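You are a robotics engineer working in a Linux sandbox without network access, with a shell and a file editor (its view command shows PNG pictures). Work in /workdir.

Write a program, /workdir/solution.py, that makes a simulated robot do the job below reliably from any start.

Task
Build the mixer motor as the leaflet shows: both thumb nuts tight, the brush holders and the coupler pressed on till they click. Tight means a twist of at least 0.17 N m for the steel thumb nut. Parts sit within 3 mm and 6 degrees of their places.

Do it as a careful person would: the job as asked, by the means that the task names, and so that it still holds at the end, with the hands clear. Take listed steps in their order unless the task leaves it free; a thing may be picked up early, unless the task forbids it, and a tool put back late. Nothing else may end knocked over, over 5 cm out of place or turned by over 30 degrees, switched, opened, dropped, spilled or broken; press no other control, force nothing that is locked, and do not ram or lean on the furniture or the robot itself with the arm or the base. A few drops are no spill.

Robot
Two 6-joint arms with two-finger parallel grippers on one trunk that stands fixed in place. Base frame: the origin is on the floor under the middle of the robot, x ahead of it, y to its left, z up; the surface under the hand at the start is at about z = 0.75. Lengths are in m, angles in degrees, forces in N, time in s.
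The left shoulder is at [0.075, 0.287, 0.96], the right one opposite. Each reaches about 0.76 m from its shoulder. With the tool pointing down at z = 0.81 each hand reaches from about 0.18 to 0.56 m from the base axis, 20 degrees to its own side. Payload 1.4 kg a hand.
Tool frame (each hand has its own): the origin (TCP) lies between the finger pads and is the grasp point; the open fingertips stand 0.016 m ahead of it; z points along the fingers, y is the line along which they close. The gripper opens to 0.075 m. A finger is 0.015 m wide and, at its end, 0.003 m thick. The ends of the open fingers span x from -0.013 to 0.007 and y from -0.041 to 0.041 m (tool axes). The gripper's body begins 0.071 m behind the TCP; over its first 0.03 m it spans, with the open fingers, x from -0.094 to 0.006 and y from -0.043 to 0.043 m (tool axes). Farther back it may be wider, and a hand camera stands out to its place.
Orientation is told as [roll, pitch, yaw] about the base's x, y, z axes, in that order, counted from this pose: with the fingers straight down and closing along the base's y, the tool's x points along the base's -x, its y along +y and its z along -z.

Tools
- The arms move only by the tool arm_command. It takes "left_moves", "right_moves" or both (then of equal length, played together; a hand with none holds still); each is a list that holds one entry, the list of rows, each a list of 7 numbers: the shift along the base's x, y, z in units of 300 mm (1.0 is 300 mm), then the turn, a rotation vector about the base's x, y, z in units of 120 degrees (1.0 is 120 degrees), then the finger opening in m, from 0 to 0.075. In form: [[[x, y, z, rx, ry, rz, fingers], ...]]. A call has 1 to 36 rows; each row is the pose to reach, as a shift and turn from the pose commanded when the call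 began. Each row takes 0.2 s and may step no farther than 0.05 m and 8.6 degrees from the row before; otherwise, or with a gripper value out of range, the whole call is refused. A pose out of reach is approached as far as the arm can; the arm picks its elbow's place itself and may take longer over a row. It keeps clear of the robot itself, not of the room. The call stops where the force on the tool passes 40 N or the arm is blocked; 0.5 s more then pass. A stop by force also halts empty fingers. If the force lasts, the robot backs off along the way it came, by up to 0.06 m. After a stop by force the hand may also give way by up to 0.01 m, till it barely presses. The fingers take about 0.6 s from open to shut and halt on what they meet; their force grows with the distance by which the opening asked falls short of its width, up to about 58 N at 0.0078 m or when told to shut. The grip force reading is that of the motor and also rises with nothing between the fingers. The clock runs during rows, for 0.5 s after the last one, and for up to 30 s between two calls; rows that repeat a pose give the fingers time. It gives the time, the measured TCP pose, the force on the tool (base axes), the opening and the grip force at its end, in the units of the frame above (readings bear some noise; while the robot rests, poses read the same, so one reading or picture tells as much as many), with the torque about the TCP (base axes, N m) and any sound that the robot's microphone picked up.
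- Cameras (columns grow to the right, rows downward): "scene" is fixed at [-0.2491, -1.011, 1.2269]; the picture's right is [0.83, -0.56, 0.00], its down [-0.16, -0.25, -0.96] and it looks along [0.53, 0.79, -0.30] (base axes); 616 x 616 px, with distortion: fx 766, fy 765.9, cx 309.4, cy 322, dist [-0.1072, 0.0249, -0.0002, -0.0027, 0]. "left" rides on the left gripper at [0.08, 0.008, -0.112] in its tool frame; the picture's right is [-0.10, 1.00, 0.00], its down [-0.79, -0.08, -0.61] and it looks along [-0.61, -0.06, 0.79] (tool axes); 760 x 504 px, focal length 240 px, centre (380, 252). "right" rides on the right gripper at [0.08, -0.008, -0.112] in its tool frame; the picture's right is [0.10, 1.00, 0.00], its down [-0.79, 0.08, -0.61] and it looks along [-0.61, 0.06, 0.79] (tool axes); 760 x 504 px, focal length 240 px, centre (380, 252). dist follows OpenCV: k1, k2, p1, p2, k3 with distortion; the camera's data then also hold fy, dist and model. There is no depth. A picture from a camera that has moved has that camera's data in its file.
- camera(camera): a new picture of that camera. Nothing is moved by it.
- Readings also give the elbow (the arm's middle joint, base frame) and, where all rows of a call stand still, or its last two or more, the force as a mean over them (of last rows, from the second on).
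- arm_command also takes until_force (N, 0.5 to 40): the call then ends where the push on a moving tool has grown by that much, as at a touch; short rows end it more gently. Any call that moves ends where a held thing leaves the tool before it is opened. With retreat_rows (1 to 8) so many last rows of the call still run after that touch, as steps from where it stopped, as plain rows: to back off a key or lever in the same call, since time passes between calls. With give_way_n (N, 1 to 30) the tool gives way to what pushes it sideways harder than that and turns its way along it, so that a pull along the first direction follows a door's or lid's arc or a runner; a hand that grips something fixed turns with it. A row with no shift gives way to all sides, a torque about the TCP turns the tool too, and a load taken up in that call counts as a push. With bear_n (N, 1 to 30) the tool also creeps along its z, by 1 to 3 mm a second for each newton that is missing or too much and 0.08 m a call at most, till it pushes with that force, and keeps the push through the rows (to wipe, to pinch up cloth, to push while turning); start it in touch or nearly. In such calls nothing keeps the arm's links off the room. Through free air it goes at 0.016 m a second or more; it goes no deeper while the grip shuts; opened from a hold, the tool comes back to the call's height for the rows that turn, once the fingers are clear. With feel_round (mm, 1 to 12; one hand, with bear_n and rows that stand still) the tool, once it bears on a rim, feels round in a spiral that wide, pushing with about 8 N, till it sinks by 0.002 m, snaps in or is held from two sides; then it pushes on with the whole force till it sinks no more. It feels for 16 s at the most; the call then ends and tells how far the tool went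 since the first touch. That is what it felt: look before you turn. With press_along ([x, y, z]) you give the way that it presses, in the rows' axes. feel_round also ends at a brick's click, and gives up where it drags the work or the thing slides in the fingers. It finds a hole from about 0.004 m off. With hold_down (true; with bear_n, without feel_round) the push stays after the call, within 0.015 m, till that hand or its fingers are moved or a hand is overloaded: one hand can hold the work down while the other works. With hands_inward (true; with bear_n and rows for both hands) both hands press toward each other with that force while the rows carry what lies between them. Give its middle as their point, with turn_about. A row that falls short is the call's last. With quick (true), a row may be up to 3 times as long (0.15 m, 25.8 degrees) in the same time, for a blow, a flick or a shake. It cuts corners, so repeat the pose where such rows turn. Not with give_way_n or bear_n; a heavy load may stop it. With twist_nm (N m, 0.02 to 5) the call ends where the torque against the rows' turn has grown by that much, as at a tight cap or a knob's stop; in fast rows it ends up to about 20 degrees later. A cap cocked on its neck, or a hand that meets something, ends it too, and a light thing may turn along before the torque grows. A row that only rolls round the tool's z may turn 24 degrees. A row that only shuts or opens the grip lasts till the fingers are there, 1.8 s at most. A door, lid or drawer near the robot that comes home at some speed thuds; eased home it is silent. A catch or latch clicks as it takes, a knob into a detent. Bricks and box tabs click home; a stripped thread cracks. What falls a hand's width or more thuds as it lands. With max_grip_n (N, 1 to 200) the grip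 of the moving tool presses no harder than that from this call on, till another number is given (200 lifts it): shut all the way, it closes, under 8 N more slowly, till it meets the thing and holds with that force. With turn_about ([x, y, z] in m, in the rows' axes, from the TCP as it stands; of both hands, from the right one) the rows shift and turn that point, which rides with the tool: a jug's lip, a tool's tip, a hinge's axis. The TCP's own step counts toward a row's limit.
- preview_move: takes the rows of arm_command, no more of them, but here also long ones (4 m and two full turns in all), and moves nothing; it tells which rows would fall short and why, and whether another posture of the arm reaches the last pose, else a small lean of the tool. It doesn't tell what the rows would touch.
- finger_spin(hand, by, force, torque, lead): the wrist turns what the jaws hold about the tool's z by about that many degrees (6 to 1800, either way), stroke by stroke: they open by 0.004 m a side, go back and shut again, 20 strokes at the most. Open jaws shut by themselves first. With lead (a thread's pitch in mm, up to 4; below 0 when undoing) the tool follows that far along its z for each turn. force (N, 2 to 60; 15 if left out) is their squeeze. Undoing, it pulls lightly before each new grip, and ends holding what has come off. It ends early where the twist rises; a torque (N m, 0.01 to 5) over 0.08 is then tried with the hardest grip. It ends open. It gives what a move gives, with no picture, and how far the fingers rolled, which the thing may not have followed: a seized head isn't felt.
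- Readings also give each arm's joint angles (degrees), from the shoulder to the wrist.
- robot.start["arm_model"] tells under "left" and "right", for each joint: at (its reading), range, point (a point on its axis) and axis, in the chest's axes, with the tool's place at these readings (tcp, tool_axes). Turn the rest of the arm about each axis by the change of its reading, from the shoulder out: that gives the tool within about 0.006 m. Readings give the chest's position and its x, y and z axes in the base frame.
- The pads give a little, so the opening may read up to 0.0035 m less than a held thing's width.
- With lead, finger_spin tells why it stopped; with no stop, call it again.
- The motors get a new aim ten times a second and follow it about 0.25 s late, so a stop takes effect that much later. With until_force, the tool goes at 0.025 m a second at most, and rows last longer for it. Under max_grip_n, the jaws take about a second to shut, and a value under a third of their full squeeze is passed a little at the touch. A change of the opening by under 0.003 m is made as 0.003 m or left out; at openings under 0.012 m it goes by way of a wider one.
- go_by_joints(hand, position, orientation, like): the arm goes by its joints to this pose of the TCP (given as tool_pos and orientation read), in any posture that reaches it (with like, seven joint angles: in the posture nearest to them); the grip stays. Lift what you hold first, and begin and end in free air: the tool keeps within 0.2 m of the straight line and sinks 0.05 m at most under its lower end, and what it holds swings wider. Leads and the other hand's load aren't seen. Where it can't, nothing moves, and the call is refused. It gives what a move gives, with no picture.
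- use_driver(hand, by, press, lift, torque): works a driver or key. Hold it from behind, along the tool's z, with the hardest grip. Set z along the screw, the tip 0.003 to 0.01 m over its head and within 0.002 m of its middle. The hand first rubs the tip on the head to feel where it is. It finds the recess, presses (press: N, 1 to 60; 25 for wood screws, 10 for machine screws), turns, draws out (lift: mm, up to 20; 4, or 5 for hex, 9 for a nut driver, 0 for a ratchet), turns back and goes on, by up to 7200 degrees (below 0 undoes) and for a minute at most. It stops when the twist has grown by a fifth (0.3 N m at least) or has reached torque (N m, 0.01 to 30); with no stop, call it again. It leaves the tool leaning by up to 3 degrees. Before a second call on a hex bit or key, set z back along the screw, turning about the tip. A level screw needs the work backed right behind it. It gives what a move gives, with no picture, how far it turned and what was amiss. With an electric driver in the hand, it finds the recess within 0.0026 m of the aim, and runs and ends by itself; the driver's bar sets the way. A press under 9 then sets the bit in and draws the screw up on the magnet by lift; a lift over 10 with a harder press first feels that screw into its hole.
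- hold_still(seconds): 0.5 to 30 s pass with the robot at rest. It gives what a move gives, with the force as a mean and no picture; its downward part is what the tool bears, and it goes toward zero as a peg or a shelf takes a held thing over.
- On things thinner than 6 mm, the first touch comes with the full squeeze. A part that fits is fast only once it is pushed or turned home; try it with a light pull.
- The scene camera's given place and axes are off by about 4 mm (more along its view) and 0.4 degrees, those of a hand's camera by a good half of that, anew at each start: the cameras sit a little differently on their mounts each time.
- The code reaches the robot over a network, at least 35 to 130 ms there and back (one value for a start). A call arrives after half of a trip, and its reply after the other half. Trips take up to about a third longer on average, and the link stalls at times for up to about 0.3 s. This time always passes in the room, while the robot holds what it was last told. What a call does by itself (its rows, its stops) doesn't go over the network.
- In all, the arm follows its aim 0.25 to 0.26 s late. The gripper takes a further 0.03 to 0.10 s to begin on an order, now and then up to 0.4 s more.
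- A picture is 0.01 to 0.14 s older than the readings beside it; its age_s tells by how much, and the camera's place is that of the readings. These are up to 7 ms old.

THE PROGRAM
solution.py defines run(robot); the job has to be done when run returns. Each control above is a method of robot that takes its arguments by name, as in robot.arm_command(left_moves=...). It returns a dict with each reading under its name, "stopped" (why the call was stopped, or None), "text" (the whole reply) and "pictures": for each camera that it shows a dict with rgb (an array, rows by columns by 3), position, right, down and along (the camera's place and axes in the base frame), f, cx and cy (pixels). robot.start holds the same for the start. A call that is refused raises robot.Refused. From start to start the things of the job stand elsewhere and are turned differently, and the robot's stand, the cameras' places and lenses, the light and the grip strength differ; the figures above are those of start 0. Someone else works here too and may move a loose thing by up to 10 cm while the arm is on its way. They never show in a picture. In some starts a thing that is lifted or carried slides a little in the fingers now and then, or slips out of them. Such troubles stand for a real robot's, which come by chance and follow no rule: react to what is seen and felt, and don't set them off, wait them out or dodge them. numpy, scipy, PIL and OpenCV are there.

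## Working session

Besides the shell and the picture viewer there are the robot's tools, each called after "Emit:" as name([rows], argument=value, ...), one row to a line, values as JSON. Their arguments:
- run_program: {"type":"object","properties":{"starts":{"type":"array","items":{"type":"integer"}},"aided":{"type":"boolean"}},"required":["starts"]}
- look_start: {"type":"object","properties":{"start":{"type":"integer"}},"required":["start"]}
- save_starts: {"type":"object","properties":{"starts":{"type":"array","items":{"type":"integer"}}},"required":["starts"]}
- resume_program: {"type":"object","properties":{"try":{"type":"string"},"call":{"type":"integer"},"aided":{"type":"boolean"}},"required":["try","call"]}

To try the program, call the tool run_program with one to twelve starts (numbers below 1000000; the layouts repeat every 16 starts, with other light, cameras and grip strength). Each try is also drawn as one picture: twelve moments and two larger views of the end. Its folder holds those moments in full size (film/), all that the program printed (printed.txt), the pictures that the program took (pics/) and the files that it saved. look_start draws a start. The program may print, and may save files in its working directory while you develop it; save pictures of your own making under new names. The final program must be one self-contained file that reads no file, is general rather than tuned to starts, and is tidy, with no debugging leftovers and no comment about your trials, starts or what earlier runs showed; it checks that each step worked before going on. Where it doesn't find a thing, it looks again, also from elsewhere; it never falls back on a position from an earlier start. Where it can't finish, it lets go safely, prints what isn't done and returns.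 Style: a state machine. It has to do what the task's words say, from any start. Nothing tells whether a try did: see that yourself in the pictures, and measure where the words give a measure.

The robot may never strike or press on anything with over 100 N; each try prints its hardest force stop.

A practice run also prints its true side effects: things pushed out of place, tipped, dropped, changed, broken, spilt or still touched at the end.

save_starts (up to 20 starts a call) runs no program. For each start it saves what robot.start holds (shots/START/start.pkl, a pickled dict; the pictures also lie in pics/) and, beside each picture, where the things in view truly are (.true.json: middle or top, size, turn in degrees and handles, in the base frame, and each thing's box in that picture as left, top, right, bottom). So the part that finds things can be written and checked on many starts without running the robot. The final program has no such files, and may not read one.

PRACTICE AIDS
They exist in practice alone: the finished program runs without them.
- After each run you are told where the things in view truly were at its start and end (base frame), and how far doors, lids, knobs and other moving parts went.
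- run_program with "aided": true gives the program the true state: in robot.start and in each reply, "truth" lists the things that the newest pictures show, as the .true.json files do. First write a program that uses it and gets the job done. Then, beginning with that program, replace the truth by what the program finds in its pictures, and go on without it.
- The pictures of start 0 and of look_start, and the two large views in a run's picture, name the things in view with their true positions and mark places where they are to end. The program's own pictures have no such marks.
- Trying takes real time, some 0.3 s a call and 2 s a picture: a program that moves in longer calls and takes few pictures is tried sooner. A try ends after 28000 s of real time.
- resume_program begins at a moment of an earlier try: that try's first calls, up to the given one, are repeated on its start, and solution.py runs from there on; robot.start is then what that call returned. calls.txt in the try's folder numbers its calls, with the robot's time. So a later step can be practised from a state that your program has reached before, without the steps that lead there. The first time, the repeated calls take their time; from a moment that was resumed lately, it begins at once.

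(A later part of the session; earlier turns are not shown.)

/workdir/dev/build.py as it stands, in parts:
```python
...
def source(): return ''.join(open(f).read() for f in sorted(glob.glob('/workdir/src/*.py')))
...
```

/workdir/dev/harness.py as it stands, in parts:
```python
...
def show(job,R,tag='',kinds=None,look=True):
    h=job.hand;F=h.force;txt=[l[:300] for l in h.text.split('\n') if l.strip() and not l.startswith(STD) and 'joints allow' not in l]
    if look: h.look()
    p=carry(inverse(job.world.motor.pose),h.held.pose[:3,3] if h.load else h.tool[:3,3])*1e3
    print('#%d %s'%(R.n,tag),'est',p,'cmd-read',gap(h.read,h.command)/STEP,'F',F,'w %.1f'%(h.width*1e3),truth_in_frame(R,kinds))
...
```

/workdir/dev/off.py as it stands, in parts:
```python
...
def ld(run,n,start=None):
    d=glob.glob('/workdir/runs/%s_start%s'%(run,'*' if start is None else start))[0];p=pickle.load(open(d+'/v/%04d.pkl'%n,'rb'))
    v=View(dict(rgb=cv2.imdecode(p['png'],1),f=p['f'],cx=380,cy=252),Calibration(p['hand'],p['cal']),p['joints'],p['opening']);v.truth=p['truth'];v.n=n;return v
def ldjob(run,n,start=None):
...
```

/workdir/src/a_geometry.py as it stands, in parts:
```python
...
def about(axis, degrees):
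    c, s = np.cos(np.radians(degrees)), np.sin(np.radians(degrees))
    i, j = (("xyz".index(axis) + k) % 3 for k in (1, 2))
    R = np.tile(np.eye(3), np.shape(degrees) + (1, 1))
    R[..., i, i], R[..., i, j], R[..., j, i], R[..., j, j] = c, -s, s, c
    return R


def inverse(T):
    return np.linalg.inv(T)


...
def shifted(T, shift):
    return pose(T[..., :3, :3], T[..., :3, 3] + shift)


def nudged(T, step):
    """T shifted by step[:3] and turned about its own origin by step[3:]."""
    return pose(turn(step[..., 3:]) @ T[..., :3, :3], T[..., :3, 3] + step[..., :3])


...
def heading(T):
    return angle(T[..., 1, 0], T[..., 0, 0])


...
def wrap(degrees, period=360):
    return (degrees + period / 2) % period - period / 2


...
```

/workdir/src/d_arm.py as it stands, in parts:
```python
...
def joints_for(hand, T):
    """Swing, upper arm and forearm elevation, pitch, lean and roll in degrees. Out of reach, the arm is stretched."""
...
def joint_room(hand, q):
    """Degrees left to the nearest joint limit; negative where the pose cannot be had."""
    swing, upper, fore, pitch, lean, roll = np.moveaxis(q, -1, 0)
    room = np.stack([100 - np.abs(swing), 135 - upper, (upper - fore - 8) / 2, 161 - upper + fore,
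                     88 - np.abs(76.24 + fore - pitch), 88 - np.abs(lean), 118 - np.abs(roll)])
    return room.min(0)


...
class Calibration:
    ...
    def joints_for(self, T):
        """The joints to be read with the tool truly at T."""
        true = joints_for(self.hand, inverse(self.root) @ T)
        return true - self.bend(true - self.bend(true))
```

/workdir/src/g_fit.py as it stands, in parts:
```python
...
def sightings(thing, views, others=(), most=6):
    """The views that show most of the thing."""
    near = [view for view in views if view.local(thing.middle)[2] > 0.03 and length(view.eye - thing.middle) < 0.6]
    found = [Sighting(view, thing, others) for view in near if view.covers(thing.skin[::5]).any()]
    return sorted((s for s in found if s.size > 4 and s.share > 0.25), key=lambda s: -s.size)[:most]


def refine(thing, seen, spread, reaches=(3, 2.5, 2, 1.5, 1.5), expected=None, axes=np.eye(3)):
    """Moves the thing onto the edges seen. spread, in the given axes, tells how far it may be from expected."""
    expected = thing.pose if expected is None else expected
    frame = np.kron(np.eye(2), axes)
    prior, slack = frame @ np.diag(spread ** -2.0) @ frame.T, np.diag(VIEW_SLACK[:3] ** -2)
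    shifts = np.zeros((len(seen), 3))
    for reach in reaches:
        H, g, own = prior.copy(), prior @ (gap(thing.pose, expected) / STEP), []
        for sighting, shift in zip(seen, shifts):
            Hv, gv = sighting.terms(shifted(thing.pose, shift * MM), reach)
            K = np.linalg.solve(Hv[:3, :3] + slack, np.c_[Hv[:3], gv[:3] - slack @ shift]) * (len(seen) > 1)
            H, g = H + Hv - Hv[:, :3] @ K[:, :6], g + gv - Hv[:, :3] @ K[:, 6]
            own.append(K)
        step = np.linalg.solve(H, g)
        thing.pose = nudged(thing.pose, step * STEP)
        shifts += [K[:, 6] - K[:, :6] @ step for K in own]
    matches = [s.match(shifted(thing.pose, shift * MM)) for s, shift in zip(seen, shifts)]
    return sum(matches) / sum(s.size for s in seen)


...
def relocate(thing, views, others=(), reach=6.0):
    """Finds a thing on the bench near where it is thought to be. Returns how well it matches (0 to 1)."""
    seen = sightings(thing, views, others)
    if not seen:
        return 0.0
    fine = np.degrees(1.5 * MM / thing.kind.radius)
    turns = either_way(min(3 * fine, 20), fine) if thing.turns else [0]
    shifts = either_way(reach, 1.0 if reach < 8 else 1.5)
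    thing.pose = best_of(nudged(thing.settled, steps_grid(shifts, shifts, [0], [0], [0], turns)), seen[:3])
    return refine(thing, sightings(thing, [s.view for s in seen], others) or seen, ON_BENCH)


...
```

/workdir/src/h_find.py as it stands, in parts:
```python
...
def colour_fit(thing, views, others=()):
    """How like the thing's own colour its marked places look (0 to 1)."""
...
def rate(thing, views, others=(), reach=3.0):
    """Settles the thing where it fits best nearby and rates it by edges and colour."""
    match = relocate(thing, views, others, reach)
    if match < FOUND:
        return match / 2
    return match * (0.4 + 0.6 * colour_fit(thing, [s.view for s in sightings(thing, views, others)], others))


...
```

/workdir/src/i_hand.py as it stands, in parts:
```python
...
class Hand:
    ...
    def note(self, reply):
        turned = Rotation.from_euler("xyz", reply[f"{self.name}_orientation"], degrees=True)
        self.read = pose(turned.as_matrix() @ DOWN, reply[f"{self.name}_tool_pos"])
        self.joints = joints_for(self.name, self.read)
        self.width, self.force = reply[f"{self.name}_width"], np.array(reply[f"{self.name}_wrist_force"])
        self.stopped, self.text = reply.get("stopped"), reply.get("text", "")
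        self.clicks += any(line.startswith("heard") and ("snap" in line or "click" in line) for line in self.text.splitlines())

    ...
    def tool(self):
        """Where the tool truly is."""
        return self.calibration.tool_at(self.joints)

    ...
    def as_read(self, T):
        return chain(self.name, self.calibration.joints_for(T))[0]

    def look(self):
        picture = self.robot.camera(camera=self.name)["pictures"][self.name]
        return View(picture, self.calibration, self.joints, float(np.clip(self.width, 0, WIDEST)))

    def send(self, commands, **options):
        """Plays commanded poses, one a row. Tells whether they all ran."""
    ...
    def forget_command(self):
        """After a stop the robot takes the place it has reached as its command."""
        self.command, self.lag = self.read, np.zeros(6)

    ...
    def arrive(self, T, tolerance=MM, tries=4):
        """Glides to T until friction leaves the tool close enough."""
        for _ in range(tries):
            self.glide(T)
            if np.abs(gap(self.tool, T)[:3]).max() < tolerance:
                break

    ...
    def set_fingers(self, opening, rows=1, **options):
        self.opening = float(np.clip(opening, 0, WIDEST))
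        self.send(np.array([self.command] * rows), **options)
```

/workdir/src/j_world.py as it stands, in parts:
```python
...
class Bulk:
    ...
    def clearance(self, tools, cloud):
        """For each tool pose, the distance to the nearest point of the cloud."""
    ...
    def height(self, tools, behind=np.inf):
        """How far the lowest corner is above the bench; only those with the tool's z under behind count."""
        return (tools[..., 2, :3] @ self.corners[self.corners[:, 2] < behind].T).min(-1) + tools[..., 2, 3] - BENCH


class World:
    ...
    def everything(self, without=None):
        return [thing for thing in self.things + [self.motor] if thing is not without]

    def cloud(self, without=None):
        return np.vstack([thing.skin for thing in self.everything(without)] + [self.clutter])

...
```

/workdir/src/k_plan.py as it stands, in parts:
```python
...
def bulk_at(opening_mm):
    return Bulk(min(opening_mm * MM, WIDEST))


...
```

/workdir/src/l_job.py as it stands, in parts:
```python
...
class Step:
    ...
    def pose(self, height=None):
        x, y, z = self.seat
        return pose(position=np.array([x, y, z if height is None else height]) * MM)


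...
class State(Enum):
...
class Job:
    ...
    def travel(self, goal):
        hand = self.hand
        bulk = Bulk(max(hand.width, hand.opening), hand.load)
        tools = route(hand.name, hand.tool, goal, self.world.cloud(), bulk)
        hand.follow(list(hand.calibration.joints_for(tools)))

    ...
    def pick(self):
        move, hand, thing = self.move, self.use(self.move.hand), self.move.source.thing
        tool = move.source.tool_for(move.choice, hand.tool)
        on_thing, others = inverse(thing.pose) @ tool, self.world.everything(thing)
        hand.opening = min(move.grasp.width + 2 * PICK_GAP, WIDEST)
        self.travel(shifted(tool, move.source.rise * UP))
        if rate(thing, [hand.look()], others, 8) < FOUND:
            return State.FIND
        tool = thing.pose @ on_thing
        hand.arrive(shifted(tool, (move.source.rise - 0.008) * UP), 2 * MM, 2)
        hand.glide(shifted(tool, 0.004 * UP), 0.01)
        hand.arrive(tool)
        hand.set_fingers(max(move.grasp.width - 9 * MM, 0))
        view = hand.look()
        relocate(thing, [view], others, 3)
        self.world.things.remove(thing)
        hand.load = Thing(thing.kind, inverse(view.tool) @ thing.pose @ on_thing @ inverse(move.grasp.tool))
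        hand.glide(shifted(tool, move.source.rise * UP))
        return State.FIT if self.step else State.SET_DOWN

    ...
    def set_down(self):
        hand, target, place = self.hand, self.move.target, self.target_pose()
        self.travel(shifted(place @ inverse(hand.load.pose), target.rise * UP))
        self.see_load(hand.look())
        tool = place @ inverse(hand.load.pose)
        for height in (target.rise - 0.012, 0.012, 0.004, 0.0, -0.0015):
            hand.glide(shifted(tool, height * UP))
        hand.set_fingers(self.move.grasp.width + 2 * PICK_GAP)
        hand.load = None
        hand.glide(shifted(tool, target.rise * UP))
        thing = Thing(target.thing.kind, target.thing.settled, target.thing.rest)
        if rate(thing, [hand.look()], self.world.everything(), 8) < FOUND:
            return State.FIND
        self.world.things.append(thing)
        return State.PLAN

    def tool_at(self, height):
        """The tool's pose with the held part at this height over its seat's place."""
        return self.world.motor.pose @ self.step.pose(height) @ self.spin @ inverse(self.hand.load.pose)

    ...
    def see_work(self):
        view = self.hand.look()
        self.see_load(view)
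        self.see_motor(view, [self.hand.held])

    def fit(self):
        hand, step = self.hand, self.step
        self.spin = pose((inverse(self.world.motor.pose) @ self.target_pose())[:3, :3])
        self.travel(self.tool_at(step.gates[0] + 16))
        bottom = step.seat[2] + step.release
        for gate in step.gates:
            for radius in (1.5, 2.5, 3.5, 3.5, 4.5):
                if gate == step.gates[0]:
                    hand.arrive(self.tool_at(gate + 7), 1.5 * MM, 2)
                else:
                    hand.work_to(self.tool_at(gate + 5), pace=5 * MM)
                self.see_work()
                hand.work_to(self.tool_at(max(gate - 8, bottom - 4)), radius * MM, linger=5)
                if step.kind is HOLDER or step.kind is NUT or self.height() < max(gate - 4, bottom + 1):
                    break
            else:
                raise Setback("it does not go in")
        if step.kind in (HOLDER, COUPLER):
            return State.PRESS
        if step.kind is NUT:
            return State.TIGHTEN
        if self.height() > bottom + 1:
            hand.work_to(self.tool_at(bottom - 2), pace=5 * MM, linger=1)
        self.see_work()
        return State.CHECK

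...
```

View /tmp/a.png

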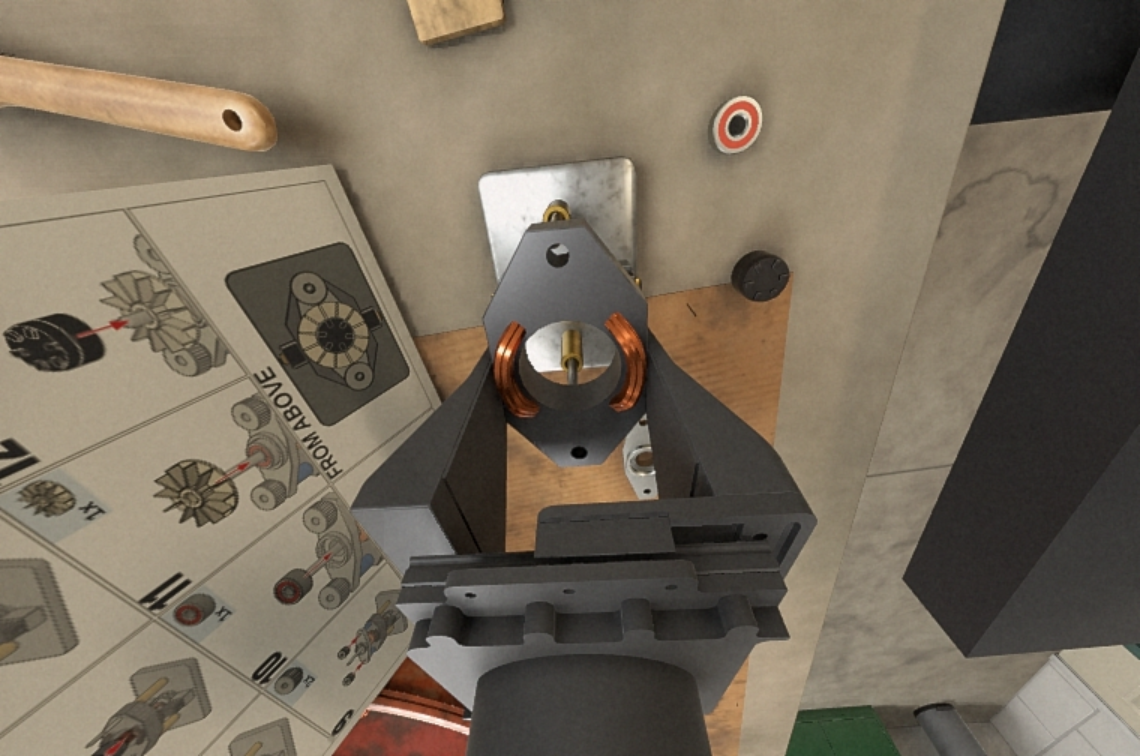

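```bash
cd /workdir; python3 - <<'E'
import re
def sub(f,a,b):
    s=open(f).read();assert a in s,(f,a);open(f,'w').write(s.replace(a,b,1))
sub('src/g_fit.py',"if s.size > 4 and s.share > 0.25)","if s.size > (4 if s.share > 0.25 else 50))")
sub('src/g_fit.py','''    expected = thing.pose if expected is None else expected
''','''    if not seen:
        return 0.0
    expected = thing.pose if expected is None else expected
''')
sub('src/l_job.py','''        hand.opening = min(move.grasp.width + 2 * PICK_GAP, WIDEST)
        self.travel(shifted(tool, move.source.rise * UP))
        if rate(thing, [hand.look()], others, 8) < FOUND:
            return State.FIND
''','''        self.travel(shifted(tool, move.source.rise * UP))
        if rate(thing, [hand.look()], others, 8) < FOUND:
            return State.FIND
        hand.opening = min(move.grasp.width + 2 * PICK_GAP, WIDEST)
''')
sub('src/l_job.py',"hand.arrive(self.tool_at(gate + 7), 1.5 * MM, 2)","hand.arrive(self.tool_at(gate + 7), 1.5 * MM, 4)")
E
cat > dev/ed.py <<'E'
def sub(f,a,b):
    f='/workdir/'+f;s=open(f).read();assert s.count(a)==1,(f,a,s.count(a));open(f,'w').write(s.replace(a,b,1))
E
cat > dev/cfg.py <<'E'
RESUME={13:('017',204)}
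def hook(job,R): return job.state.name in('TIGHTEN','FIND')
E
```

```text
(no output)
```

Emit:
resume_program(try="017_start13", call=204, aided=true)

```text
start 13: the program ran to its end; ended at 471 s after 107 calls; force stops 0; side effects: none; picture: runs/018_start13/film.png
truly, at the start (base frame, m): motor frame middle [0.419, 0.102, 0.804], turned -96.0 degrees; ball bearing middle [0.259, 0.059, 0.755], turned 102.0 degrees; ball bearing middle [0.313, 0.04, 0.755], turned -39.0 degrees; long brass pillar middle [0.51, 0.135, 0.769], turned 95.0 degrees; short blue pillar middle [0.326, 0.25, 0.76], turned -145.0 degrees; long brass pillar middle [0.504, 0.049, 0.769], turned 107.0 degrees; short blue pillar middle [0.495, -0.328, 0.76], turned -175.0 degrees; stator middle [0.208, 0.166, 0.766], turned -143.0 degrees; armature middle [0.375, -0.057, 0.811], turned -110.0 degrees; bearing bridge middle [0.384, 0.269, 0.756], turned -93.0 degrees; cooling fan middle [0.304, 0.326, 0.759], turned -160.0 degrees; brush holder middle [0.393, -0.268, 0.758], turned 15.0 degrees; steel thumb nut middle [0.233, -0.128, 0.757], turned 45.0 degrees; brush holder middle [0.249, -0.288, 0.758], turned -100.0 degrees; steel thumb nut middle [0.509, -0.142, 0.757], turned -73.0 degrees; black coupler middle [0.296, 0.125, 0.759], turned -178.0 degrees
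truly, at the end (base frame, m): motor frame middle [0.419, 0.102, 0.804], turned -96.0 degrees; ball bearing middle [0.419, 0.103, 0.774], turned 88.0 degrees; ball bearing middle [0.313, 0.04, 0.755], turned -39.0 degrees; long brass pillar middle [0.424, 0.142, 0.783], turned 89.0 degrees; short blue pillar middle [0.423, 0.142, 0.832], turned -139.0 degrees; stator middle [0.419, 0.103, 0.812], turned -95.0 degrees; armature middle [0.419, 0.103, 0.829], turned -87.0 degrees; bearing bridge middle [0.419, 0.102, 0.848], turned 84.0 degrees; cooling fan middle [0.304, 0.326, 0.759], turned -160.0 degrees; brush holder middle [0.391, 0.105, 0.782], turned 84.0 degrees; steel thumb nut middle [0.233, -0.128, 0.757], turned 45.0 degrees; brush holder middle [0.447, 0.1, 0.783], turned -95.0 degrees; steel thumb nut middle [0.509, -0.142, 0.757], turned -73.0 degrees; black coupler middle [0.296, 0.125, 0.759], turned -178.0 degrees; peg board middle [0.445, -0.125, 0.761], turned -90.0 degrees
end State.FIND left 5 t 470.5 calls 311 real 143
```

```bash
cd /workdir; cut -c1-260 runs/018_start13/out.txt
```

```text
resumed /workdir/runs/017_start13/ck/0204_FIT.pkl
== #204 FIT t=0 real=0 cpu=0 
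   #209 arrive miss [ 1.25 -1.47  4.91 -0.44 -0.29  0.02]
   #210 load match 0.58 shift [ 0.16 -0.17 -0.12  0.    0.59 -0.2 ] truth-est [-0.8   0.16 -2.2 ]
   #210 motor match 0.58 shift [ 0.64 -0.34 -0.12  0.08 -0.02  0.32] part at [  1.78   1.98 104.04]  stator (-1.9 -1.2 z0 101.5) t1 y0
   #211 work (0.0015,) at [-0.04  1.31 94.13] miss [ 1.24 -0.17 -0.42  0.22 -0.21 -0.28] F [-0.8  0.8 -5.3]
   #212 work () at [-0.07  1.11 47.53] miss [ 1.25 -0.17 -3.83  0.38  0.38 -0.24] F [ 0.4  0.3 -3.9]
   #213 load match 0.61 shift [-0.01 -0.02  0.15  0.01 -0.5  -0.13] truth-est [-0.27  1.12 -1.55]
   #213 motor match 0.61 shift [-0.85 -0.32  0.47 -0.13  0.03 -0.26] part at [ 0.21  0.29 46.91]  stator (-1.0 -0.1 z0 45.5) t0 y1
== #213 CHECK t=332 real=15 cpu=1 
   #214 fingers 66.0 -> 65.8 0.0
   TRUTH frame [0.419, 0.102] -96.0 t0: bearing (-1.1 0.9 z0 19.0) t0 y-174; pillar (-40.3 0.8 z0 14.0) t0 y-175; pillar (40.1 1.2 z0 14.0) t0 y-114; stator (-1.0 -0.1 z0 45.5) t0 y1; holder (-0.1 -28.2 z0 20.5) t0 y-180; holder (-0.9 28.1 z0 21.5) t0 y1
== #216 PLAN t=335 real=18 cpu=1 
== #216 PICK t=335 real=19 cpu=1 armature left pitch -4 turn 0 cost 0.3 -> (0, 0, 19)
   #220 arrive miss [-1.23  1.57 -1.57  0.54  0.22  0.03]
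   #225 arrive miss [ 0.64 -0.68  0.74 -0.26 -0.34 -0.03]
   #226 fingers 0.0 -> 7.3 50.2
== #228 FIT t=346 real=27 cpu=1 
   #233 arrive miss [ 1.82 -0.23  3.38 -0.29 -0.54 -0.12]
   #234 load match 0.42 shift [ 0.04 -0.2   0.1  -0.01  0.27 -0.  ] truth-est [ 0.2  -1.44 -0.17]
   #234 motor match 0.59 shift [ 0.03  1.71 -0.64  0.06 -0.12  0.56] part at [-1.19  2.32 84.19]  armature (1.1 -0.9 z0 83.5) t1 y8
   #235 work (0.0015,) at [ 1.68  0.97 71.13] miss [ 0.24 -2.11  0.87  0.2  -0.33 -0.07] F [-0.6 -0.1 -2.5]
   #236 work () at [-0.48 -0.19 52.81] miss [ 0.27 -0.17 -3.81  0.38  0.24  0.11] F [ 2.9  0.  -2.2]
   #237 load match 0.34 shift [ 0.09 -0.11  0.05  0.04  0.15  0.  ] truth-est [ 0.54  0.65 -0.74]
   #237 motor match 0.56 shift [-0.41 -1.6   0.33 -0.01 -0.01 -0.25] part at [ 1.06 -0.56 52.44]  armature (-2.1 0.8 z0 51.5) t0 y9
   #238 work (0.0015,) at [ 1.04  1.2  36.89] miss [ 0.71 -1.76 -0.9   0.35 -0.22 -0.03] F [-1.4  0.8 -2.6]
   #239 work () at [ 0.7  -0.97 36.68] miss [-0.76 -1.48 -2.69  0.51  0.15 -0.04] F [-0.1  0.3 -1.8]
   #240 load match 0.39 shift [0.24 0.02 0.05 0.03 0.19 0.  ] truth-est [0.1  0.11 0.04]
   #240 motor match 0.59 shift [ 0.06 -0.15  0.11  0.04  0.05 -0.05] part at [ 0.63 -0.83 36.54]  armature (-1.1 0.9 z0 36.5) t0 y9
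   #241 work (0.0015,) at [ 0.11 -0.14 23.06] miss [-0.07 -0.97 -2.07  0.5   0.04 -0.08] F [-0.8  0.4 -2.6]
   #242 work () at [ 0.26  0.67 19.77] miss [ 0.72 -1.2  -2.78  0.5   0.04 -0.08] F [ 0.5  0.5 -1.7]
   #243 load match 0.51 shift [ 0.24 -0.19  0.01 -0.01  0.07 -0.  ] truth-est [ 0.27  0.77 -0.2 ]
   #243 motor match 0.53 shift [-0.05  0.2   0.14 -0.    0.01  0.06] part at [-0.19  0.43 19.64]  armature (-1.0 -0.1 z0 19.5) t0 y9
== #243 CHECK t=369 real=48 cpu=2 
   #244 fingers 18.0 -> 18.2 0.0
   TRUTH frame [0.419, 0.102] -96.0 t0: bearing (-1.0 -0.1 z0 19.0) t0 y-176; pillar (-40.3 0.8 z0 14.0) t0 y-175; pillar (40.1 1.2 z0 14.0) t0 y-114; stator (-1.0 -0.1 z0 45.5) t0 y1; armature (-1.0 -0.1 z0 17.5) t0 y9; holder (-0.1 -28.2 z0 20.5) t0 y-180; h
== #246 PLAN t=372 real=50 cpu=2 
== #246 PICK t=372 real=52 cpu=4 blue pillar left pitch 0 turn 0 cost 0.6 -> (40, 0, 72)
   #250 arrive miss [-0.81 -0.32 -2.38  0.04  0.5  -0.06]
   #252 arrive miss [-0.12 -0.48 -0.97  0.18  0.18 -0.08]
   #253 fingers 5.0 -> 12.9 41.4
== #255 FIT t=384 real=61 cpu=4 
   #258 arrive miss [ 0.99 -0.62  0.07 -0.05 -0.05 -0.03]
   #259 load match 0.73 shift [-0.06  0.04 -0.01  0.   -0.24 -0.  ] truth-est [ 0.01  0.77 -0.01]
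   #259 motor match 0.53 shift [-0.22  0.02  0.28 -0.08 -0.18 -0.23] part at [ 40.46   0.68 114.7 ]  pillar (-41.1 -1.3 z0 115.0) t0 y-42
   #260 work (0.0015,) at [39.91 -0.58 99.64] miss [-0.54  0.25  0.35 -0.24  0.08 -0.05] F [-0.8  0.4  0.2]
   #261 work () at [40.17 -0.5  71.56] miss [-0.44 -0.03 -1.56 -0.23  0.18 -0.05] F [ 0.  -0.8  1.4]
   #262 load match 0.00 shift [-0.  0.  0.  0. -0.  0.] truth-est [-0.21  0.21  0.14]
   #262 motor match 0.44 shift [ 0.28  0.77 -0.22 -0.12  0.    0.11] part at [39.23 -0.4  71.86]  pillar (-40.2 -0.2 z0 72.0) t0 y-43
== #262 CHECK t=395 real=74 cpu=4 
   #263 fingers 24.0 -> 23.8 0.1
   TRUTH frame [0.419, 0.102] -96.0 t0: bearing (-1.0 -0.1 z0 19.0) t0 y-176; pillar (-40.3 0.8 z0 14.0) t0 y-175; pillar (-40.2 -0.2 z0 72.0) t0 y-43; pillar (40.1 1.2 z0 14.0) t0 y-114; stator (-1.0 -0.1 z0 45.5) t0 y1; armature (-1.0 -0.1 z0 17.5) t0 y9; ho
== #265 PLAN t=398 real=77 cpu=4 
== #265 PICK t=398 real=78 cpu=5 blue pillar right pitch -8 turn 0 cost 1.2 -> (-40, 0, 72)
   #270 arrive miss [-0.66 -0.02 -0.89 -0.13 -0.11  0.05]
   #275 arrive miss [ 1.03  0.1   2.29  0.22 -0.18  0.01]
   #276 fingers 5.0 -> 12.9 36.1
== #278 FIT t=413 real=89 cpu=5 
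   #280 arrive miss [ 0.19  0.51  0.27  0.28 -0.17 -0.04]
   #281 load match 0.75 shift [-0.03  0.03 -0.02  0.02 -0.22  0.  ] truth-est [-0.81 -0.66  0.  ]
   #281 motor match 0.56 shift [ 0.73  0.69 -0.38  0.31  0.11 -0.25] part at [-40.8    0.9  115.34]  pillar (-40.2 -0.2 z0 72.0) t0 y-43; pillar (40.3 -0.8 z0 115.0) t0 y-97
   #282 work (0.0015,) at [-39.8   -0.68 100.06] miss [-0.61 -0.16 -0.06  0.08  0.3  -0.2 ] F [-0.2  0.3  0.5]
   #283 work () at [-40.    -0.26  72.49] miss [-0.16  0.01 -2.49  0.08  0.3  -0.3 ] F [-0.1  0.1  0.3]
   #284 load match 0.60 shift [-0.03 -0.01 -0.04  0.02  0.12  0.  ] truth-est [-0.07 -0.24  0.82]
   #284 motor match 0.47 shift [-0.55 -0.29  0.01 -0.2  -0.11  0.08] part at [-39.94  -0.89  72.38]  pillar (-40.2 -0.2 z0 72.0) t0 y-43; pillar (39.1 1.1 z0 73.0) t0 y-96
== #284 CHECK t=425 real=102 cpu=5 
   #285 fingers 24.0 -> 23.8 0.0
   TRUTH frame [0.419, 0.102] -96.0 t0: bearing (-1.0 -0.1 z0 19.0) t0 y-176; pillar (-40.3 0.8 z0 14.0) t0 y-175; pillar (-40.2 -0.2 z0 72.0) t0 y-43; pillar (40.1 1.2 z0 14.0) t0 y-114; pillar (39.2 0.1 z0 72.0) t0 y-96; stator (-1.0 -0.1 z0 45.5) t0 y1; arm
== #287 PLAN t=428 real=105 cpu=5 
== #287 PICK t=428 real=105 cpu=5 bridge left pitch 0 turn 0 cost 0.1 -> (0, 0, 92)
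   #291 arrive miss [-0.49  0.55 -1.48  0.17  0.17  0.25]
   #293 arrive miss [ 0.06  0.03 -0.25 -0.23  0.28 -0.34]
   #294 fingers 29.0 -> 37.1 41.4
== #296 FIT t=440 real=113 cpu=6 
   #299 arrive miss [-0.49  0.23 -0.63 -0.    0.03 -0.15]
   #300 load match 0.62 shift [ 0.17  0.08 -0.25  0.07 -0.13  0.14] truth-est [ 0.42  0.83 -1.13]
   #300 motor match 0.54 shift [ 0.07 -1.03 -0.13 -0.03 -0.02  0.03] part at [  0.95  -0.49 150.01]  bridge (-2.1 0.8 z0 148.5) t0 y-179
   #301 work (0.0015,) at [ -1.12   0.07 133.9 ] miss [0.18 1.05 0.1  0.19 0.02 0.02] F [ 3.8 -1.5  0.3]
   #302 work () at [ -0.6   -0.02 114.54] miss [ 0.08  0.5  -1.54  0.3   0.11  0.02] F [ 0.5 -0.5  0.3]
   #303 load match 0.63 shift [ 0.14  0.02 -0.24  0.1   0.06  0.03] truth-est [-0.1  -0.76 -0.9 ]
   #303 motor match 0.51 shift [ 0.27  0.57  0.02 -0.05 -0.06 -0.07] part at [ -1.14   0.04 114.76]  bridge (1.0 0.1 z0 113.5) t0 y-179
   #304 work (0.0015,) at [-0.57  0.31 98.88] miss [ 0.32  0.58  1.12 -0.13 -0.11  0.08] F [-1.   0.2 -0.5]
   #305 work () at [-1.06 -0.1  93.48] miss [ 0.04  1.06 -3.48 -0.01  0.07  0.09] F [ 2.5 -1.8  2. ]
   #306 load match 0.62 shift [ 0.06  0.   -0.07  0.07  0.26  0.01] truth-est [-0.35  0.22 -1.69]
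   #306 motor match 0.47 shift [ 0.11 -0.53 -0.16  0.05 -0.17 -0.2 ] part at [-0.38 -0.21 93.72]  bridge (0.0 0.0 z0 91.5) t0 y-180
== #306 CHECK t=462 real=135 cpu=6 
   #307 fingers 48.0 -> 47.9 0.1
   TRUTH frame [0.419, 0.102] -96.0 t0: bearing (-1.0 -0.1 z0 19.0) t0 y-176; pillar (-40.3 0.8 z0 14.0) t0 y-175; pillar (-40.2 -0.2 z0 72.0) t0 y-43; pillar (40.1 1.2 z0 14.0) t0 y-114; pillar (39.2 0.1 z0 72.0) t0 y-96; stator (-1.0 -0.1 z0 45.5) t0 y1; arm
== #309 PLAN t=465 real=138 cpu=6 
== #309 PICK t=465 real=140 cpu=7 thumb nut left pitch 0 turn 0 cost 0.0 -> (-40, 0, 99)
== #311 FIND t=470 real=143 cpu=7 
```

```bash
cd /workdir/dev; cat > t12.py <<'E'
from off import *
j=ldjob('018',309,13);v=ld('018',311,13)
for t in j.world.things: print(t.kind.name,t.middle*1e3,t.rest)
cv2.imwrite('/tmp/a.png',cv2.resize(v.rgb[...,::-1],None,fx=1.2,fy=1.2))
E
python3 t12.py
```

```text
peg board [ 445.05 -125.22  760.67] (0, 0)
fan [304.09 326.31 758.82] (0, 0)
bearing [312.93  40.3  754.88] (0, 0)
thumb nut [ 509.7  -141.93  757.08] (0, 0)
thumb nut [ 232.72 -128.05  756.86] (0, 0)
coupler [296.31 125.6  758.94] (0, 0)
```

View /tmp/a.png

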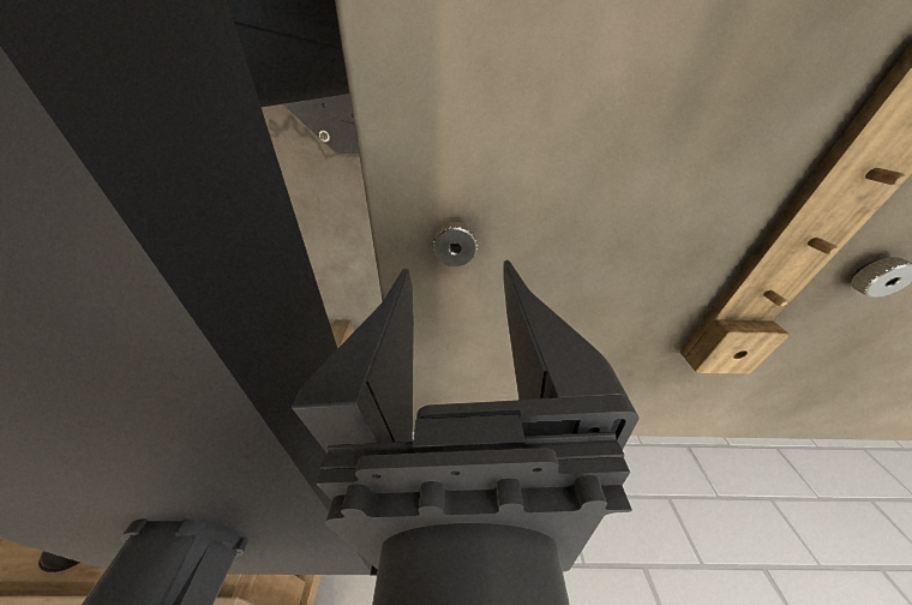

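```bash
cd /workdir/dev; cat > t12.py <<'E'
from off import *
j=ldjob('018',309,13);v=ld('018',311,13);t=j.move.source.thing
print(relocate(t,[v],j.world.everything(t),8),colour_fit(t,[v]),t.middle*1e3)
E
python3 t12.py; python3 - <<'E'
from ed import sub
sub('src/l_job.py',"if rate(thing, [hand.look()], others, 8) < FOUND:","if relocate(thing, [hand.look()], others, 8) < FOUND:")
sub('src/l_job.py',"if rate(thing, [hand.look()], self.world.everything(), 8) < FOUND:","if relocate(thing, [hand.look()], self.world.everything(), 8) < FOUND:")
E
cat > cfg.py <<'E'
RESUME={13:('018',309)}
def hook(job,R):
    if job.state.name=='TIGHTEN':
        h=job.hand;job.see_work();show(job,R,'at stud',[NUT],look=False)
        r=R.finger_spin(hand=h.name,by=720,force=15,torque=0.25,lead=1.0);h.note(r);h.forget_command();print(r['text'])
        show(job,R,'spun',[NUT])
    return job.state.name in('TIGHTEN','FIND')
E
```

```text
0.36649302636995096 0.33137874550151203 [ 232.15 -127.55  757.  ]
```

Emit:
resume_program(try="018_start13", call=309, aided=true)

```text
start 13: the program ran to its end; ended at 559 s after 18 calls; force stops 0; side effects: none; picture: runs/019_start13/film.png
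truly, at the start (base frame, m): motor frame middle [0.419, 0.102, 0.804], turned -96.0 degrees; ball bearing middle [0.259, 0.059, 0.755], turned 102.0 degrees; ball bearing middle [0.313, 0.04, 0.755], turned -39.0 degrees; long brass pillar middle [0.51, 0.135, 0.769], turned 95.0 degrees; short blue pillar middle [0.326, 0.25, 0.76], turned -145.0 degrees; long brass pillar middle [0.504, 0.049, 0.769], turned 107.0 degrees; short blue pillar middle [0.495, -0.328, 0.76], turned -175.0 degrees; stator middle [0.208, 0.166, 0.766], turned -143.0 degrees; armature middle [0.375, -0.057, 0.811], turned -110.0 degrees; bearing bridge middle [0.384, 0.269, 0.756], turned -93.0 degrees; cooling fan middle [0.304, 0.326, 0.759], turned -160.0 degrees; brush holder middle [0.393, -0.268, 0.758], turned 15.0 degrees; steel thumb nut middle [0.233, -0.128, 0.757], turned 45.0 degrees; brush holder middle [0.249, -0.288, 0.758], turned -100.0 degrees; steel thumb nut middle [0.509, -0.142, 0.757], turned -73.0 degrees; black coupler middle [0.296, 0.125, 0.759], turned -178.0 degrees
truly, at the end (base frame, m): motor frame middle [0.419, 0.102, 0.804], turned -96.0 degrees; ball bearing middle [0.419, 0.103, 0.774], turned 88.0 degrees; ball bearing middle [0.313, 0.04, 0.755], turned -39.0 degrees; long brass pillar middle [0.424, 0.141, 0.783], turned 89.0 degrees; short blue pillar middle [0.423, 0.141, 0.832], turned -138.0 degrees; short blue pillar middle [0.415, 0.063, 0.832], turned 168.0 degrees; stator middle [0.419, 0.102, 0.812], turned -95.0 degrees; armature middle [0.419, 0.103, 0.829], turned -87.0 degrees; bearing bridge middle [0.419, 0.103, 0.848], turned 84.0 degrees; cooling fan middle [0.304, 0.326, 0.759], turned -160.0 degrees; brush holder middle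 [0.392, 0.105, 0.782], turned 85.0 degrees; steel thumb nut middle [0.415, 0.062, 0.862], turned -78.0 degrees; brush holder middle [0.447, 0.1, 0.783], turned -95.0 degrees; steel thumb nut middle [0.509, -0.142, 0.757], turned -73.0 degrees; black coupler middle [0.296, 0.125, 0.759], turned -178.0 degrees; peg board middle [0.445, -0.125, 0.761], turned -90.0 degrees
end State.TIGHTEN left 5 t 558.7 calls 327 real 66
```

```bash
cd /workdir; cut -c1-400 runs/019_start13/out.txt
```

```text
resumed /workdir/runs/018_start13/ck/0309_PICK.pkl
== #309 PICK t=0 real=0 cpu=0 thumb nut left pitch 0 turn 0 cost 0.0 -> (-40, 0, 99)
   #312 arrive miss [ 1.56  1.51 -1.58  0.05 -0.1   0.16]
   #314 arrive miss [ 0.    0.56 -0.12 -0.04 -0.12  0.06]
   #315 fingers 16.0 -> 23.4 50.2
== #317 FIT t=475 real=7 cpu=1 
   #322 arrive miss [ 0.4   0.    1.43 -0.06 -0.19 -0.05]
   #323 load match 0.66 shift [ 0.06 -0.07  0.01 -0.01 -0.36 -0.  ] truth-est [-1.29 -0.57 -0.07]
   #323 motor match 0.50 shift [0.17 1.56 0.4  0.53 0.28 0.42] part at [-40.57   1.51 113.5 ]  nut (40.4 -1.8 z0 113.0) t0 y143
   #324 work (0.0015,) at [-40.92  -0.11 106.27] miss [ 0.09  0.82 -6.26  0.49  0.31  0.28] F [ 4.3 -1.6  2.1]
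== #324 TIGHTEN t=487 real=18 cpu=1 
   #325 load match 0.79 shift [ 0.27  0.02  0.14  0.01 -0.48 -0.  ] truth-est [-0.85 -0.4   0.3 ]
   #325 motor match 0.50 shift [-0.09 -0.94  0.03 -0.47 -0.08 -0.19] part at [-40.56  -0.43 105.77]  nut (40.2 0.2 z0 106.0) t0 y146
#325 at stud est [-40.56  -0.43 105.77] cmd-read [ 0.66  0.61 -2.71  0.27 -0.06  0.2 ] F [ 4.3 -1.6  2.1] w 23.4 frame [0.419, 0.102] -96.0 t0: nut (40.2 0.2 z0 106.0) t0 y146
   #326 finger_spin {'hand': 'left', 'by': 720, 'force': 15, 'torque': 0.25, 'lead': 1.0} None ['fingers rolled: 131.0', 'strokes: 4']
t: 558.7
left_tool_pos: [0.417, 0.0569, 0.8818]
left_orientation: [1.1, 2.4, -140.8]
left_wrist_force: [0.5, 0.9, -0.5]
left_mean force: [0.38, -0.36, -0.11]
left_torque: [-0.02, -0.01, -0.01]
left_width: 0.0749
left_finger_force: 0.1
left_joint angles: [40.8, 34.5, 0.0, 82.4, 61.6, 92.1, -100.0]
left_elbow: [0.1879, 0.1889, 1.1779]
right_tool_pos: [0.2354, -0.4576, 0.9991]
right_orientation: [-2.9, -2.0, -26.6]
right_wrist_force: [0.4, -0.8, -1.3]
right_mean force: [0.2, -0.09, 0.09]
right_torque: [0.0, 0.0, -0.02]
right_width: 0.0238
right_finger_force: 0.1
right_joint angles: [-38.1, -0.9, 0.0, 100.9, 77.5, 92.4, -11.5]
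right_elbow: [0.0719, -0.31, 1.2241]
chest position: [-0.0001, 0.0001, 0.9599]
chest axes: [[1.0, 0.0, 0.0], [0.0, 1.0, 0.0], [0.0, 0.0, 1.0]]
fingers rolled: 131.0
strokes: 4
#327 spun est [-40.28  -0.84 109.49] cmd-read [0. 0. 0. 0. 0. 0.] F [ 0.5  0.9 -0.5] w 74.9 frame [0.419, 0.102] -96.0 t0: nut (40.2 0.2 z0 105.0) t0 y18
```

```bash
cd /workdir/dev; cat > cfg.py <<'E'
RESUME={13:('019',324)}
def hook(job,R):
    if job.state.name=='TIGHTEN':
        h=job.hand;job.see_work();show(job,R,'at stud',[NUT],look=False)
        print([t for t in R.truth if 'nut' in t['name']])
        step=job.step;M=job.world.motor.pose;G=job.move.grasp.tool
        yaws=-np.arange(0,720,5.)
        def tools(y,z): return M@step.pose(z)@pose(about('z',y))@G
        T=tools(yaws,99);room=joint_room(h.name,joints_for(h.name,T));cl=bulk_at(35).clearance(T,job.world.cloud())
        print(room[:72].round(),(cl[:72]*1e3).round())
        ok=(room>5)&(cl>3*MM);run=np.zeros(len(ok),int)
        for i in range(len(ok)): run[i]=(run[i-1]+1)*ok[i]
        e=run.argmax();a,b=yaws[e-run[e]+1],yaws[e];print('range',a,b)
        now=heading(inverse(M)@h.tool@inverse(G));now=(a+b)/2+wrap(now-(a+b)/2);print('now',now)
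        z=job.height()
        def roll(y0,y1,z,**k):
            ys=np.linspace(y0,y1,int(abs(y1-y0)/7.5)+2)[1:]
            return h.send(nudged(h.as_read(tools(ys,z)),h.lag*[0,0,1,0,0,0]),**k)
        def yaw(): return (a+b)/2+wrap(heading(inverse(M)@h.tool@inverse(G))-(a+b)/2)
        for k in range(16):
            ok=roll(now,b,z-2,twist_nm=0.2);tq=R.last[h.name+'_torque']
            show(job,R,'stroke %d yaw %.0f tq %s'%(k,yaw(),tq),[NUT]);now=yaw()
            if not ok: print(h.text);break
            z=[t for t in R.truth if 'nut' in t['name'] and t['centre'][2]>.8][0]['centre'][2]*1e3-757
            h.set_fingers(.035);roll(now,a,z);now=a;print('   back',gap(h.tool,tools(a,z))/STEP,h.force);h.set_fingers(.016)
        for k in range(4):
            r=R.hold_still(seconds=0.5);h.note(r);print('hold',r[h.name+'_torque'],yaw())
            h.send(np.array([nudged(h.command,np.r_[0,0,0,0,0,-np.radians(1.5)])]));print('more',R.last[h.name+'_torque'],yaw(),h.stopped)
        show(job,R,'end',[NUT])
    return job.state.name in('TIGHTEN','FIND')
E
```

```text
(no output)
```

Emit:
resume_program(try="019_start13", call=15, aided=true)

```text
start 13: the program ran to its end; ended at 30 s after 3 calls; force stops 0; side effects: none; picture: runs/020_start13/film.png
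truly, at the start (base frame, m): motor frame middle [0.419, 0.102, 0.804], turned -96.0 degrees; ball bearing middle [0.259, 0.059, 0.755], turned 102.0 degrees; ball bearing middle [0.313, 0.04, 0.755], turned -39.0 degrees; long brass pillar middle [0.51, 0.135, 0.769], turned 95.0 degrees; short blue pillar middle [0.326, 0.25, 0.76], turned -145.0 degrees; long brass pillar middle [0.504, 0.049, 0.769], turned 107.0 degrees; short blue pillar middle [0.495, -0.328, 0.76], turned -175.0 degrees; stator middle [0.208, 0.166, 0.766], turned -143.0 degrees; armature middle [0.375, -0.057, 0.811], turned -110.0 degrees; bearing bridge middle [0.384, 0.269, 0.756], turned -93.0 degrees; cooling fan middle [0.304, 0.326, 0.759], turned -160.0 degrees; brush holder middle [0.393, -0.268, 0.758], turned 15.0 degrees; steel thumb nut middle [0.233, -0.128, 0.757], turned 45.0 degrees; brush holder middle [0.249, -0.288, 0.758], turned -100.0 degrees; steel thumb nut middle [0.509, -0.142, 0.757], turned -73.0 degrees; black coupler middle [0.296, 0.125, 0.759], turned -178.0 degrees
truly, at the end (base frame, m): motor frame middle [0.419, 0.102, 0.804], turned -96.0 degrees; ball bearing middle [0.259, 0.059, 0.755], turned 102.0 degrees; ball bearing middle [0.313, 0.04, 0.755], turned -39.0 degrees; long brass pillar middle [0.51, 0.135, 0.769], turned 95.0 degrees; short blue pillar middle [0.326, 0.25, 0.76], turned -145.0 degrees; long brass pillar middle [0.504, 0.049, 0.769], turned 107.0 degrees; short blue pillar middle [0.495, -0.328, 0.76], turned -175.0 degrees; stator middle [0.208, 0.166, 0.766], turned -143.0 degrees; armature middle [0.375, -0.057, 0.811], turned -110.0 degrees; bearing bridge middle [0.384, 0.269, 0.756], turned -93.0 degrees; cooling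 fan middle [0.304, 0.326, 0.759], turned -160.0 degrees; brush holder middle [0.393, -0.268, 0.758], turned 15.0 degrees; steel thumb nut middle [0.233, -0.128, 0.757], turned 45.0 degrees; brush holder middle [0.249, -0.288, 0.758], turned -100.0 degrees; steel thumb nut middle [0.509, -0.142, 0.757], turned -73.0 degrees; black coupler middle [0.296, 0.125, 0.759], turned -178.0 degrees
Traceback (most recent call last):
  File "/workdir/dev/harness.py", line 93, in run
    if cfg.get('hook') and cfg['hook'](job,R): break
                           ~~~~~~~~~~~^^^^^^^
  File "<string>", line 24, in hook
IndexError: list index out of range

end State.TIGHTEN left 5 t 29.7 calls 327 real 3
```

```bash
cd /workdir; head -3 runs/019_start13/calls.txt; tail -5 runs/019_start13/calls.txt; ls runs | tail -2; cut -c1-400 runs/020_start13/out.txt
```

```text
1 2.4 s arm_command
2 5.5 s arm_command
3 7.3 s arm_command
323 482.1 s camera
324 486.8 s arm_command
325 486.9 s camera
326 558.7 s finger_spin
327 558.7 s camera
019_start13
020_start13
resumed /workdir/runs/019_start13/ck/0324_TIGHTEN.pkl
== #324 TIGHTEN t=0 real=0 cpu=1 
   #325 load match 0.07 shift [ 0.19 -0.06  0.14 -0.   -0.12 -0.  ] truth-est [  93.22 -204.26 -105.71]
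   #325 motor match 0.05 shift [-2.3   3.8   0.13 -0.37  0.22 -3.39] part at [-44.83  -5.02 105.73]  
#325 at stud est [-44.83  -5.02 105.73] cmd-read [ 0.66  0.61 -2.71  0.27 -0.06  0.2 ] F [ 4.3 -1.6  2.1] w 23.4 frame [0.419, 0.102] -96.0 t0: 
[{'name': 'steel thumb nut', 'centre': [0.233, -0.128, 0.757], 'size': [0.025, 0.025, 0.014], 'yaw': 45.0, 'tilt': 0, 'foot_top_z': [0.75, 0.764]}, {'name': 'steel thumb nut', 'centre': [0.509, -0.142, 0.757], 'size': [0.025, 0.025, 0.014], 'yaw': -73.0, 'tilt': 0, 'foot_top_z': [0.75, 0.764]}]
[  9.  14.  20.  25.  26.  26.  25.  24.  24.  23.  23.  22.  22.  21.  20.  20.  20.  19.  19.  19.  18.  18.  18.  18.  18.  18.  18.  19.  19.  19.  20.  20.  21.  21.  22.  22.  23.  23.  24.
  25.  25.  26.  26.  24.  18.  13.   8.   3.  -2.  -8. -13. -18. -24. -29. -35. -40. -46. -51. -57. -61. -56. -50. -45. -39. -34. -28. -23. -17. -12.  -6.  -1.   4.] [ 5.  4.  4.  3. -0. -2. -4. -4. -6. -5. -2. -0.  2.  3.  2.  2.  2.  3.  3.  3.  2.  2.  2.  3.  3.  4.  4.  4.  4.  4.  4.  4.  4.  4.  4.  4.  4.  4.  4.  4.  4.  4.  4.  4.  4.  4.  4.  4.  3.
  3.  2.  2.  2.  3.  3.  3.  2.  2.  2.  3.  2. -0. -2. -5. -6. -4. -4. -2. -0.  3.  4.  4.]
range -125.0 -230.0
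now -160.5966452609345
   #326 arm_command {'twist_nm': 0.2} None ['left hand out of reach, approached as far as the arm can: row 9 (row 9: joint 6 at its end (1 is at the shoulder); short by 0.001 m and 5.0 degrees)']
#327 stroke 0 yaw -232 tq [0.01, -0.01, -0.01] est [-26.31  11.08 165.58] cmd-read [  6.84 -20.62 -54.63   9.86  -1.86   2.02] F [ 3.9 -1.6  0.5] w 16.4 frame [0.419, 0.102] -96.0 t0: 
Traceback (most recent call last):
  File "/workdir/dev/harness.py", line 93, in run
    if cfg.get('hook') and cfg['hook'](job,R): break
                           ~~~~~~~~~~~^^^^^^^
  File "<string>", line 24, in hook
IndexError: list index out of range
```

```bash
cd /workdir/dev; sed -i 's/cl=bulk_at(35).clearance(T,job.world.cloud())/C=job.world.cloud();cl=bulk_at(35).clearance(T,C[C[:,2]>.858])/; s/ok=(room>5)&(cl>3\*MM)/ok=(room>8)\&(cl>4*MM)/' cfg.py; rm -rf ../runs/020_start13/{pics,film}
```

```text
(no output)
```

Emit:
resume_program(try="019_start13", call=324, aided=true)

```text
start 13: the program ran to its end; ended at 685 s after 109 calls; force stops 0; side effects: mx nut0 is still touched; picture: runs/021_start13/film.png
truly, at the start (base frame, m): motor frame middle [0.419, 0.102, 0.804], turned -96.0 degrees; ball bearing middle [0.259, 0.059, 0.755], turned 102.0 degrees; ball bearing middle [0.313, 0.04, 0.755], turned -39.0 degrees; long brass pillar middle [0.51, 0.135, 0.769], turned 95.0 degrees; short blue pillar middle [0.326, 0.25, 0.76], turned -145.0 degrees; long brass pillar middle [0.504, 0.049, 0.769], turned 107.0 degrees; short blue pillar middle [0.495, -0.328, 0.76], turned -175.0 degrees; stator middle [0.208, 0.166, 0.766], turned -143.0 degrees; armature middle [0.375, -0.057, 0.811], turned -110.0 degrees; bearing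 bridge middle [0.384, 0.269, 0.756], turned -93.0 degrees; cooling fan middle [0.304, 0.326, 0.759], turned -160.0 degrees; brush holder middle [0.393, -0.268, 0.758], turned 15.0 degrees; steel thumb nut middle [0.233, -0.128, 0.757], turned 45.0 degrees; brush holder middle [0.249, -0.288, 0.758], turned -100.0 degrees; steel thumb nut middle [0.509, -0.142, 0.757], turned -73.0 degrees; black coupler middle [0.296, 0.125, 0.759], turned -178.0 degrees
truly, at the end (base frame, m): motor frame middle [0.419, 0.102, 0.804], turned -96.0 degrees; ball bearing middle [0.419, 0.103, 0.774], turned 88.0 degrees; ball bearing middle [0.313, 0.04, 0.755], turned -39.0 degrees; long brass pillar middle [0.424, 0.141, 0.783], turned 89.0 degrees; short blue pillar middle [0.423, 0.141, 0.832], turned -138.0 degrees; short blue pillar middle [0.416, 0.063, 0.832], turned 168.0 degrees; stator middle [0.419, 0.102, 0.812], turned -95.0 degrees; armature middle [0.419, 0.103, 0.829], turned -87.0 degrees; bearing bridge middle [0.419, 0.103, 0.848], turned 84.0 degrees; cooling fan middle [0.304, 0.326, 0.759], turned -160.0 degrees; brush holder middle [0.391, 0.105, 0.782], turned 85.0 degrees; steel thumb nut middle [0.415, 0.062, 0.857], turned 31.0 degrees; brush holder middle [0.447, 0.099, 0.783], turned -95.0 degrees; steel thumb nut middle [0.509, -0.142, 0.757], turned -73.0 degrees; black coupler middle [0.296, 0.125, 0.759], turned -178.0 degrees; peg board middle [0.445, -0.125, 0.761], turned -90.0 degrees
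end State.TIGHTEN left 5 t 685.2 calls 433 real 261
```

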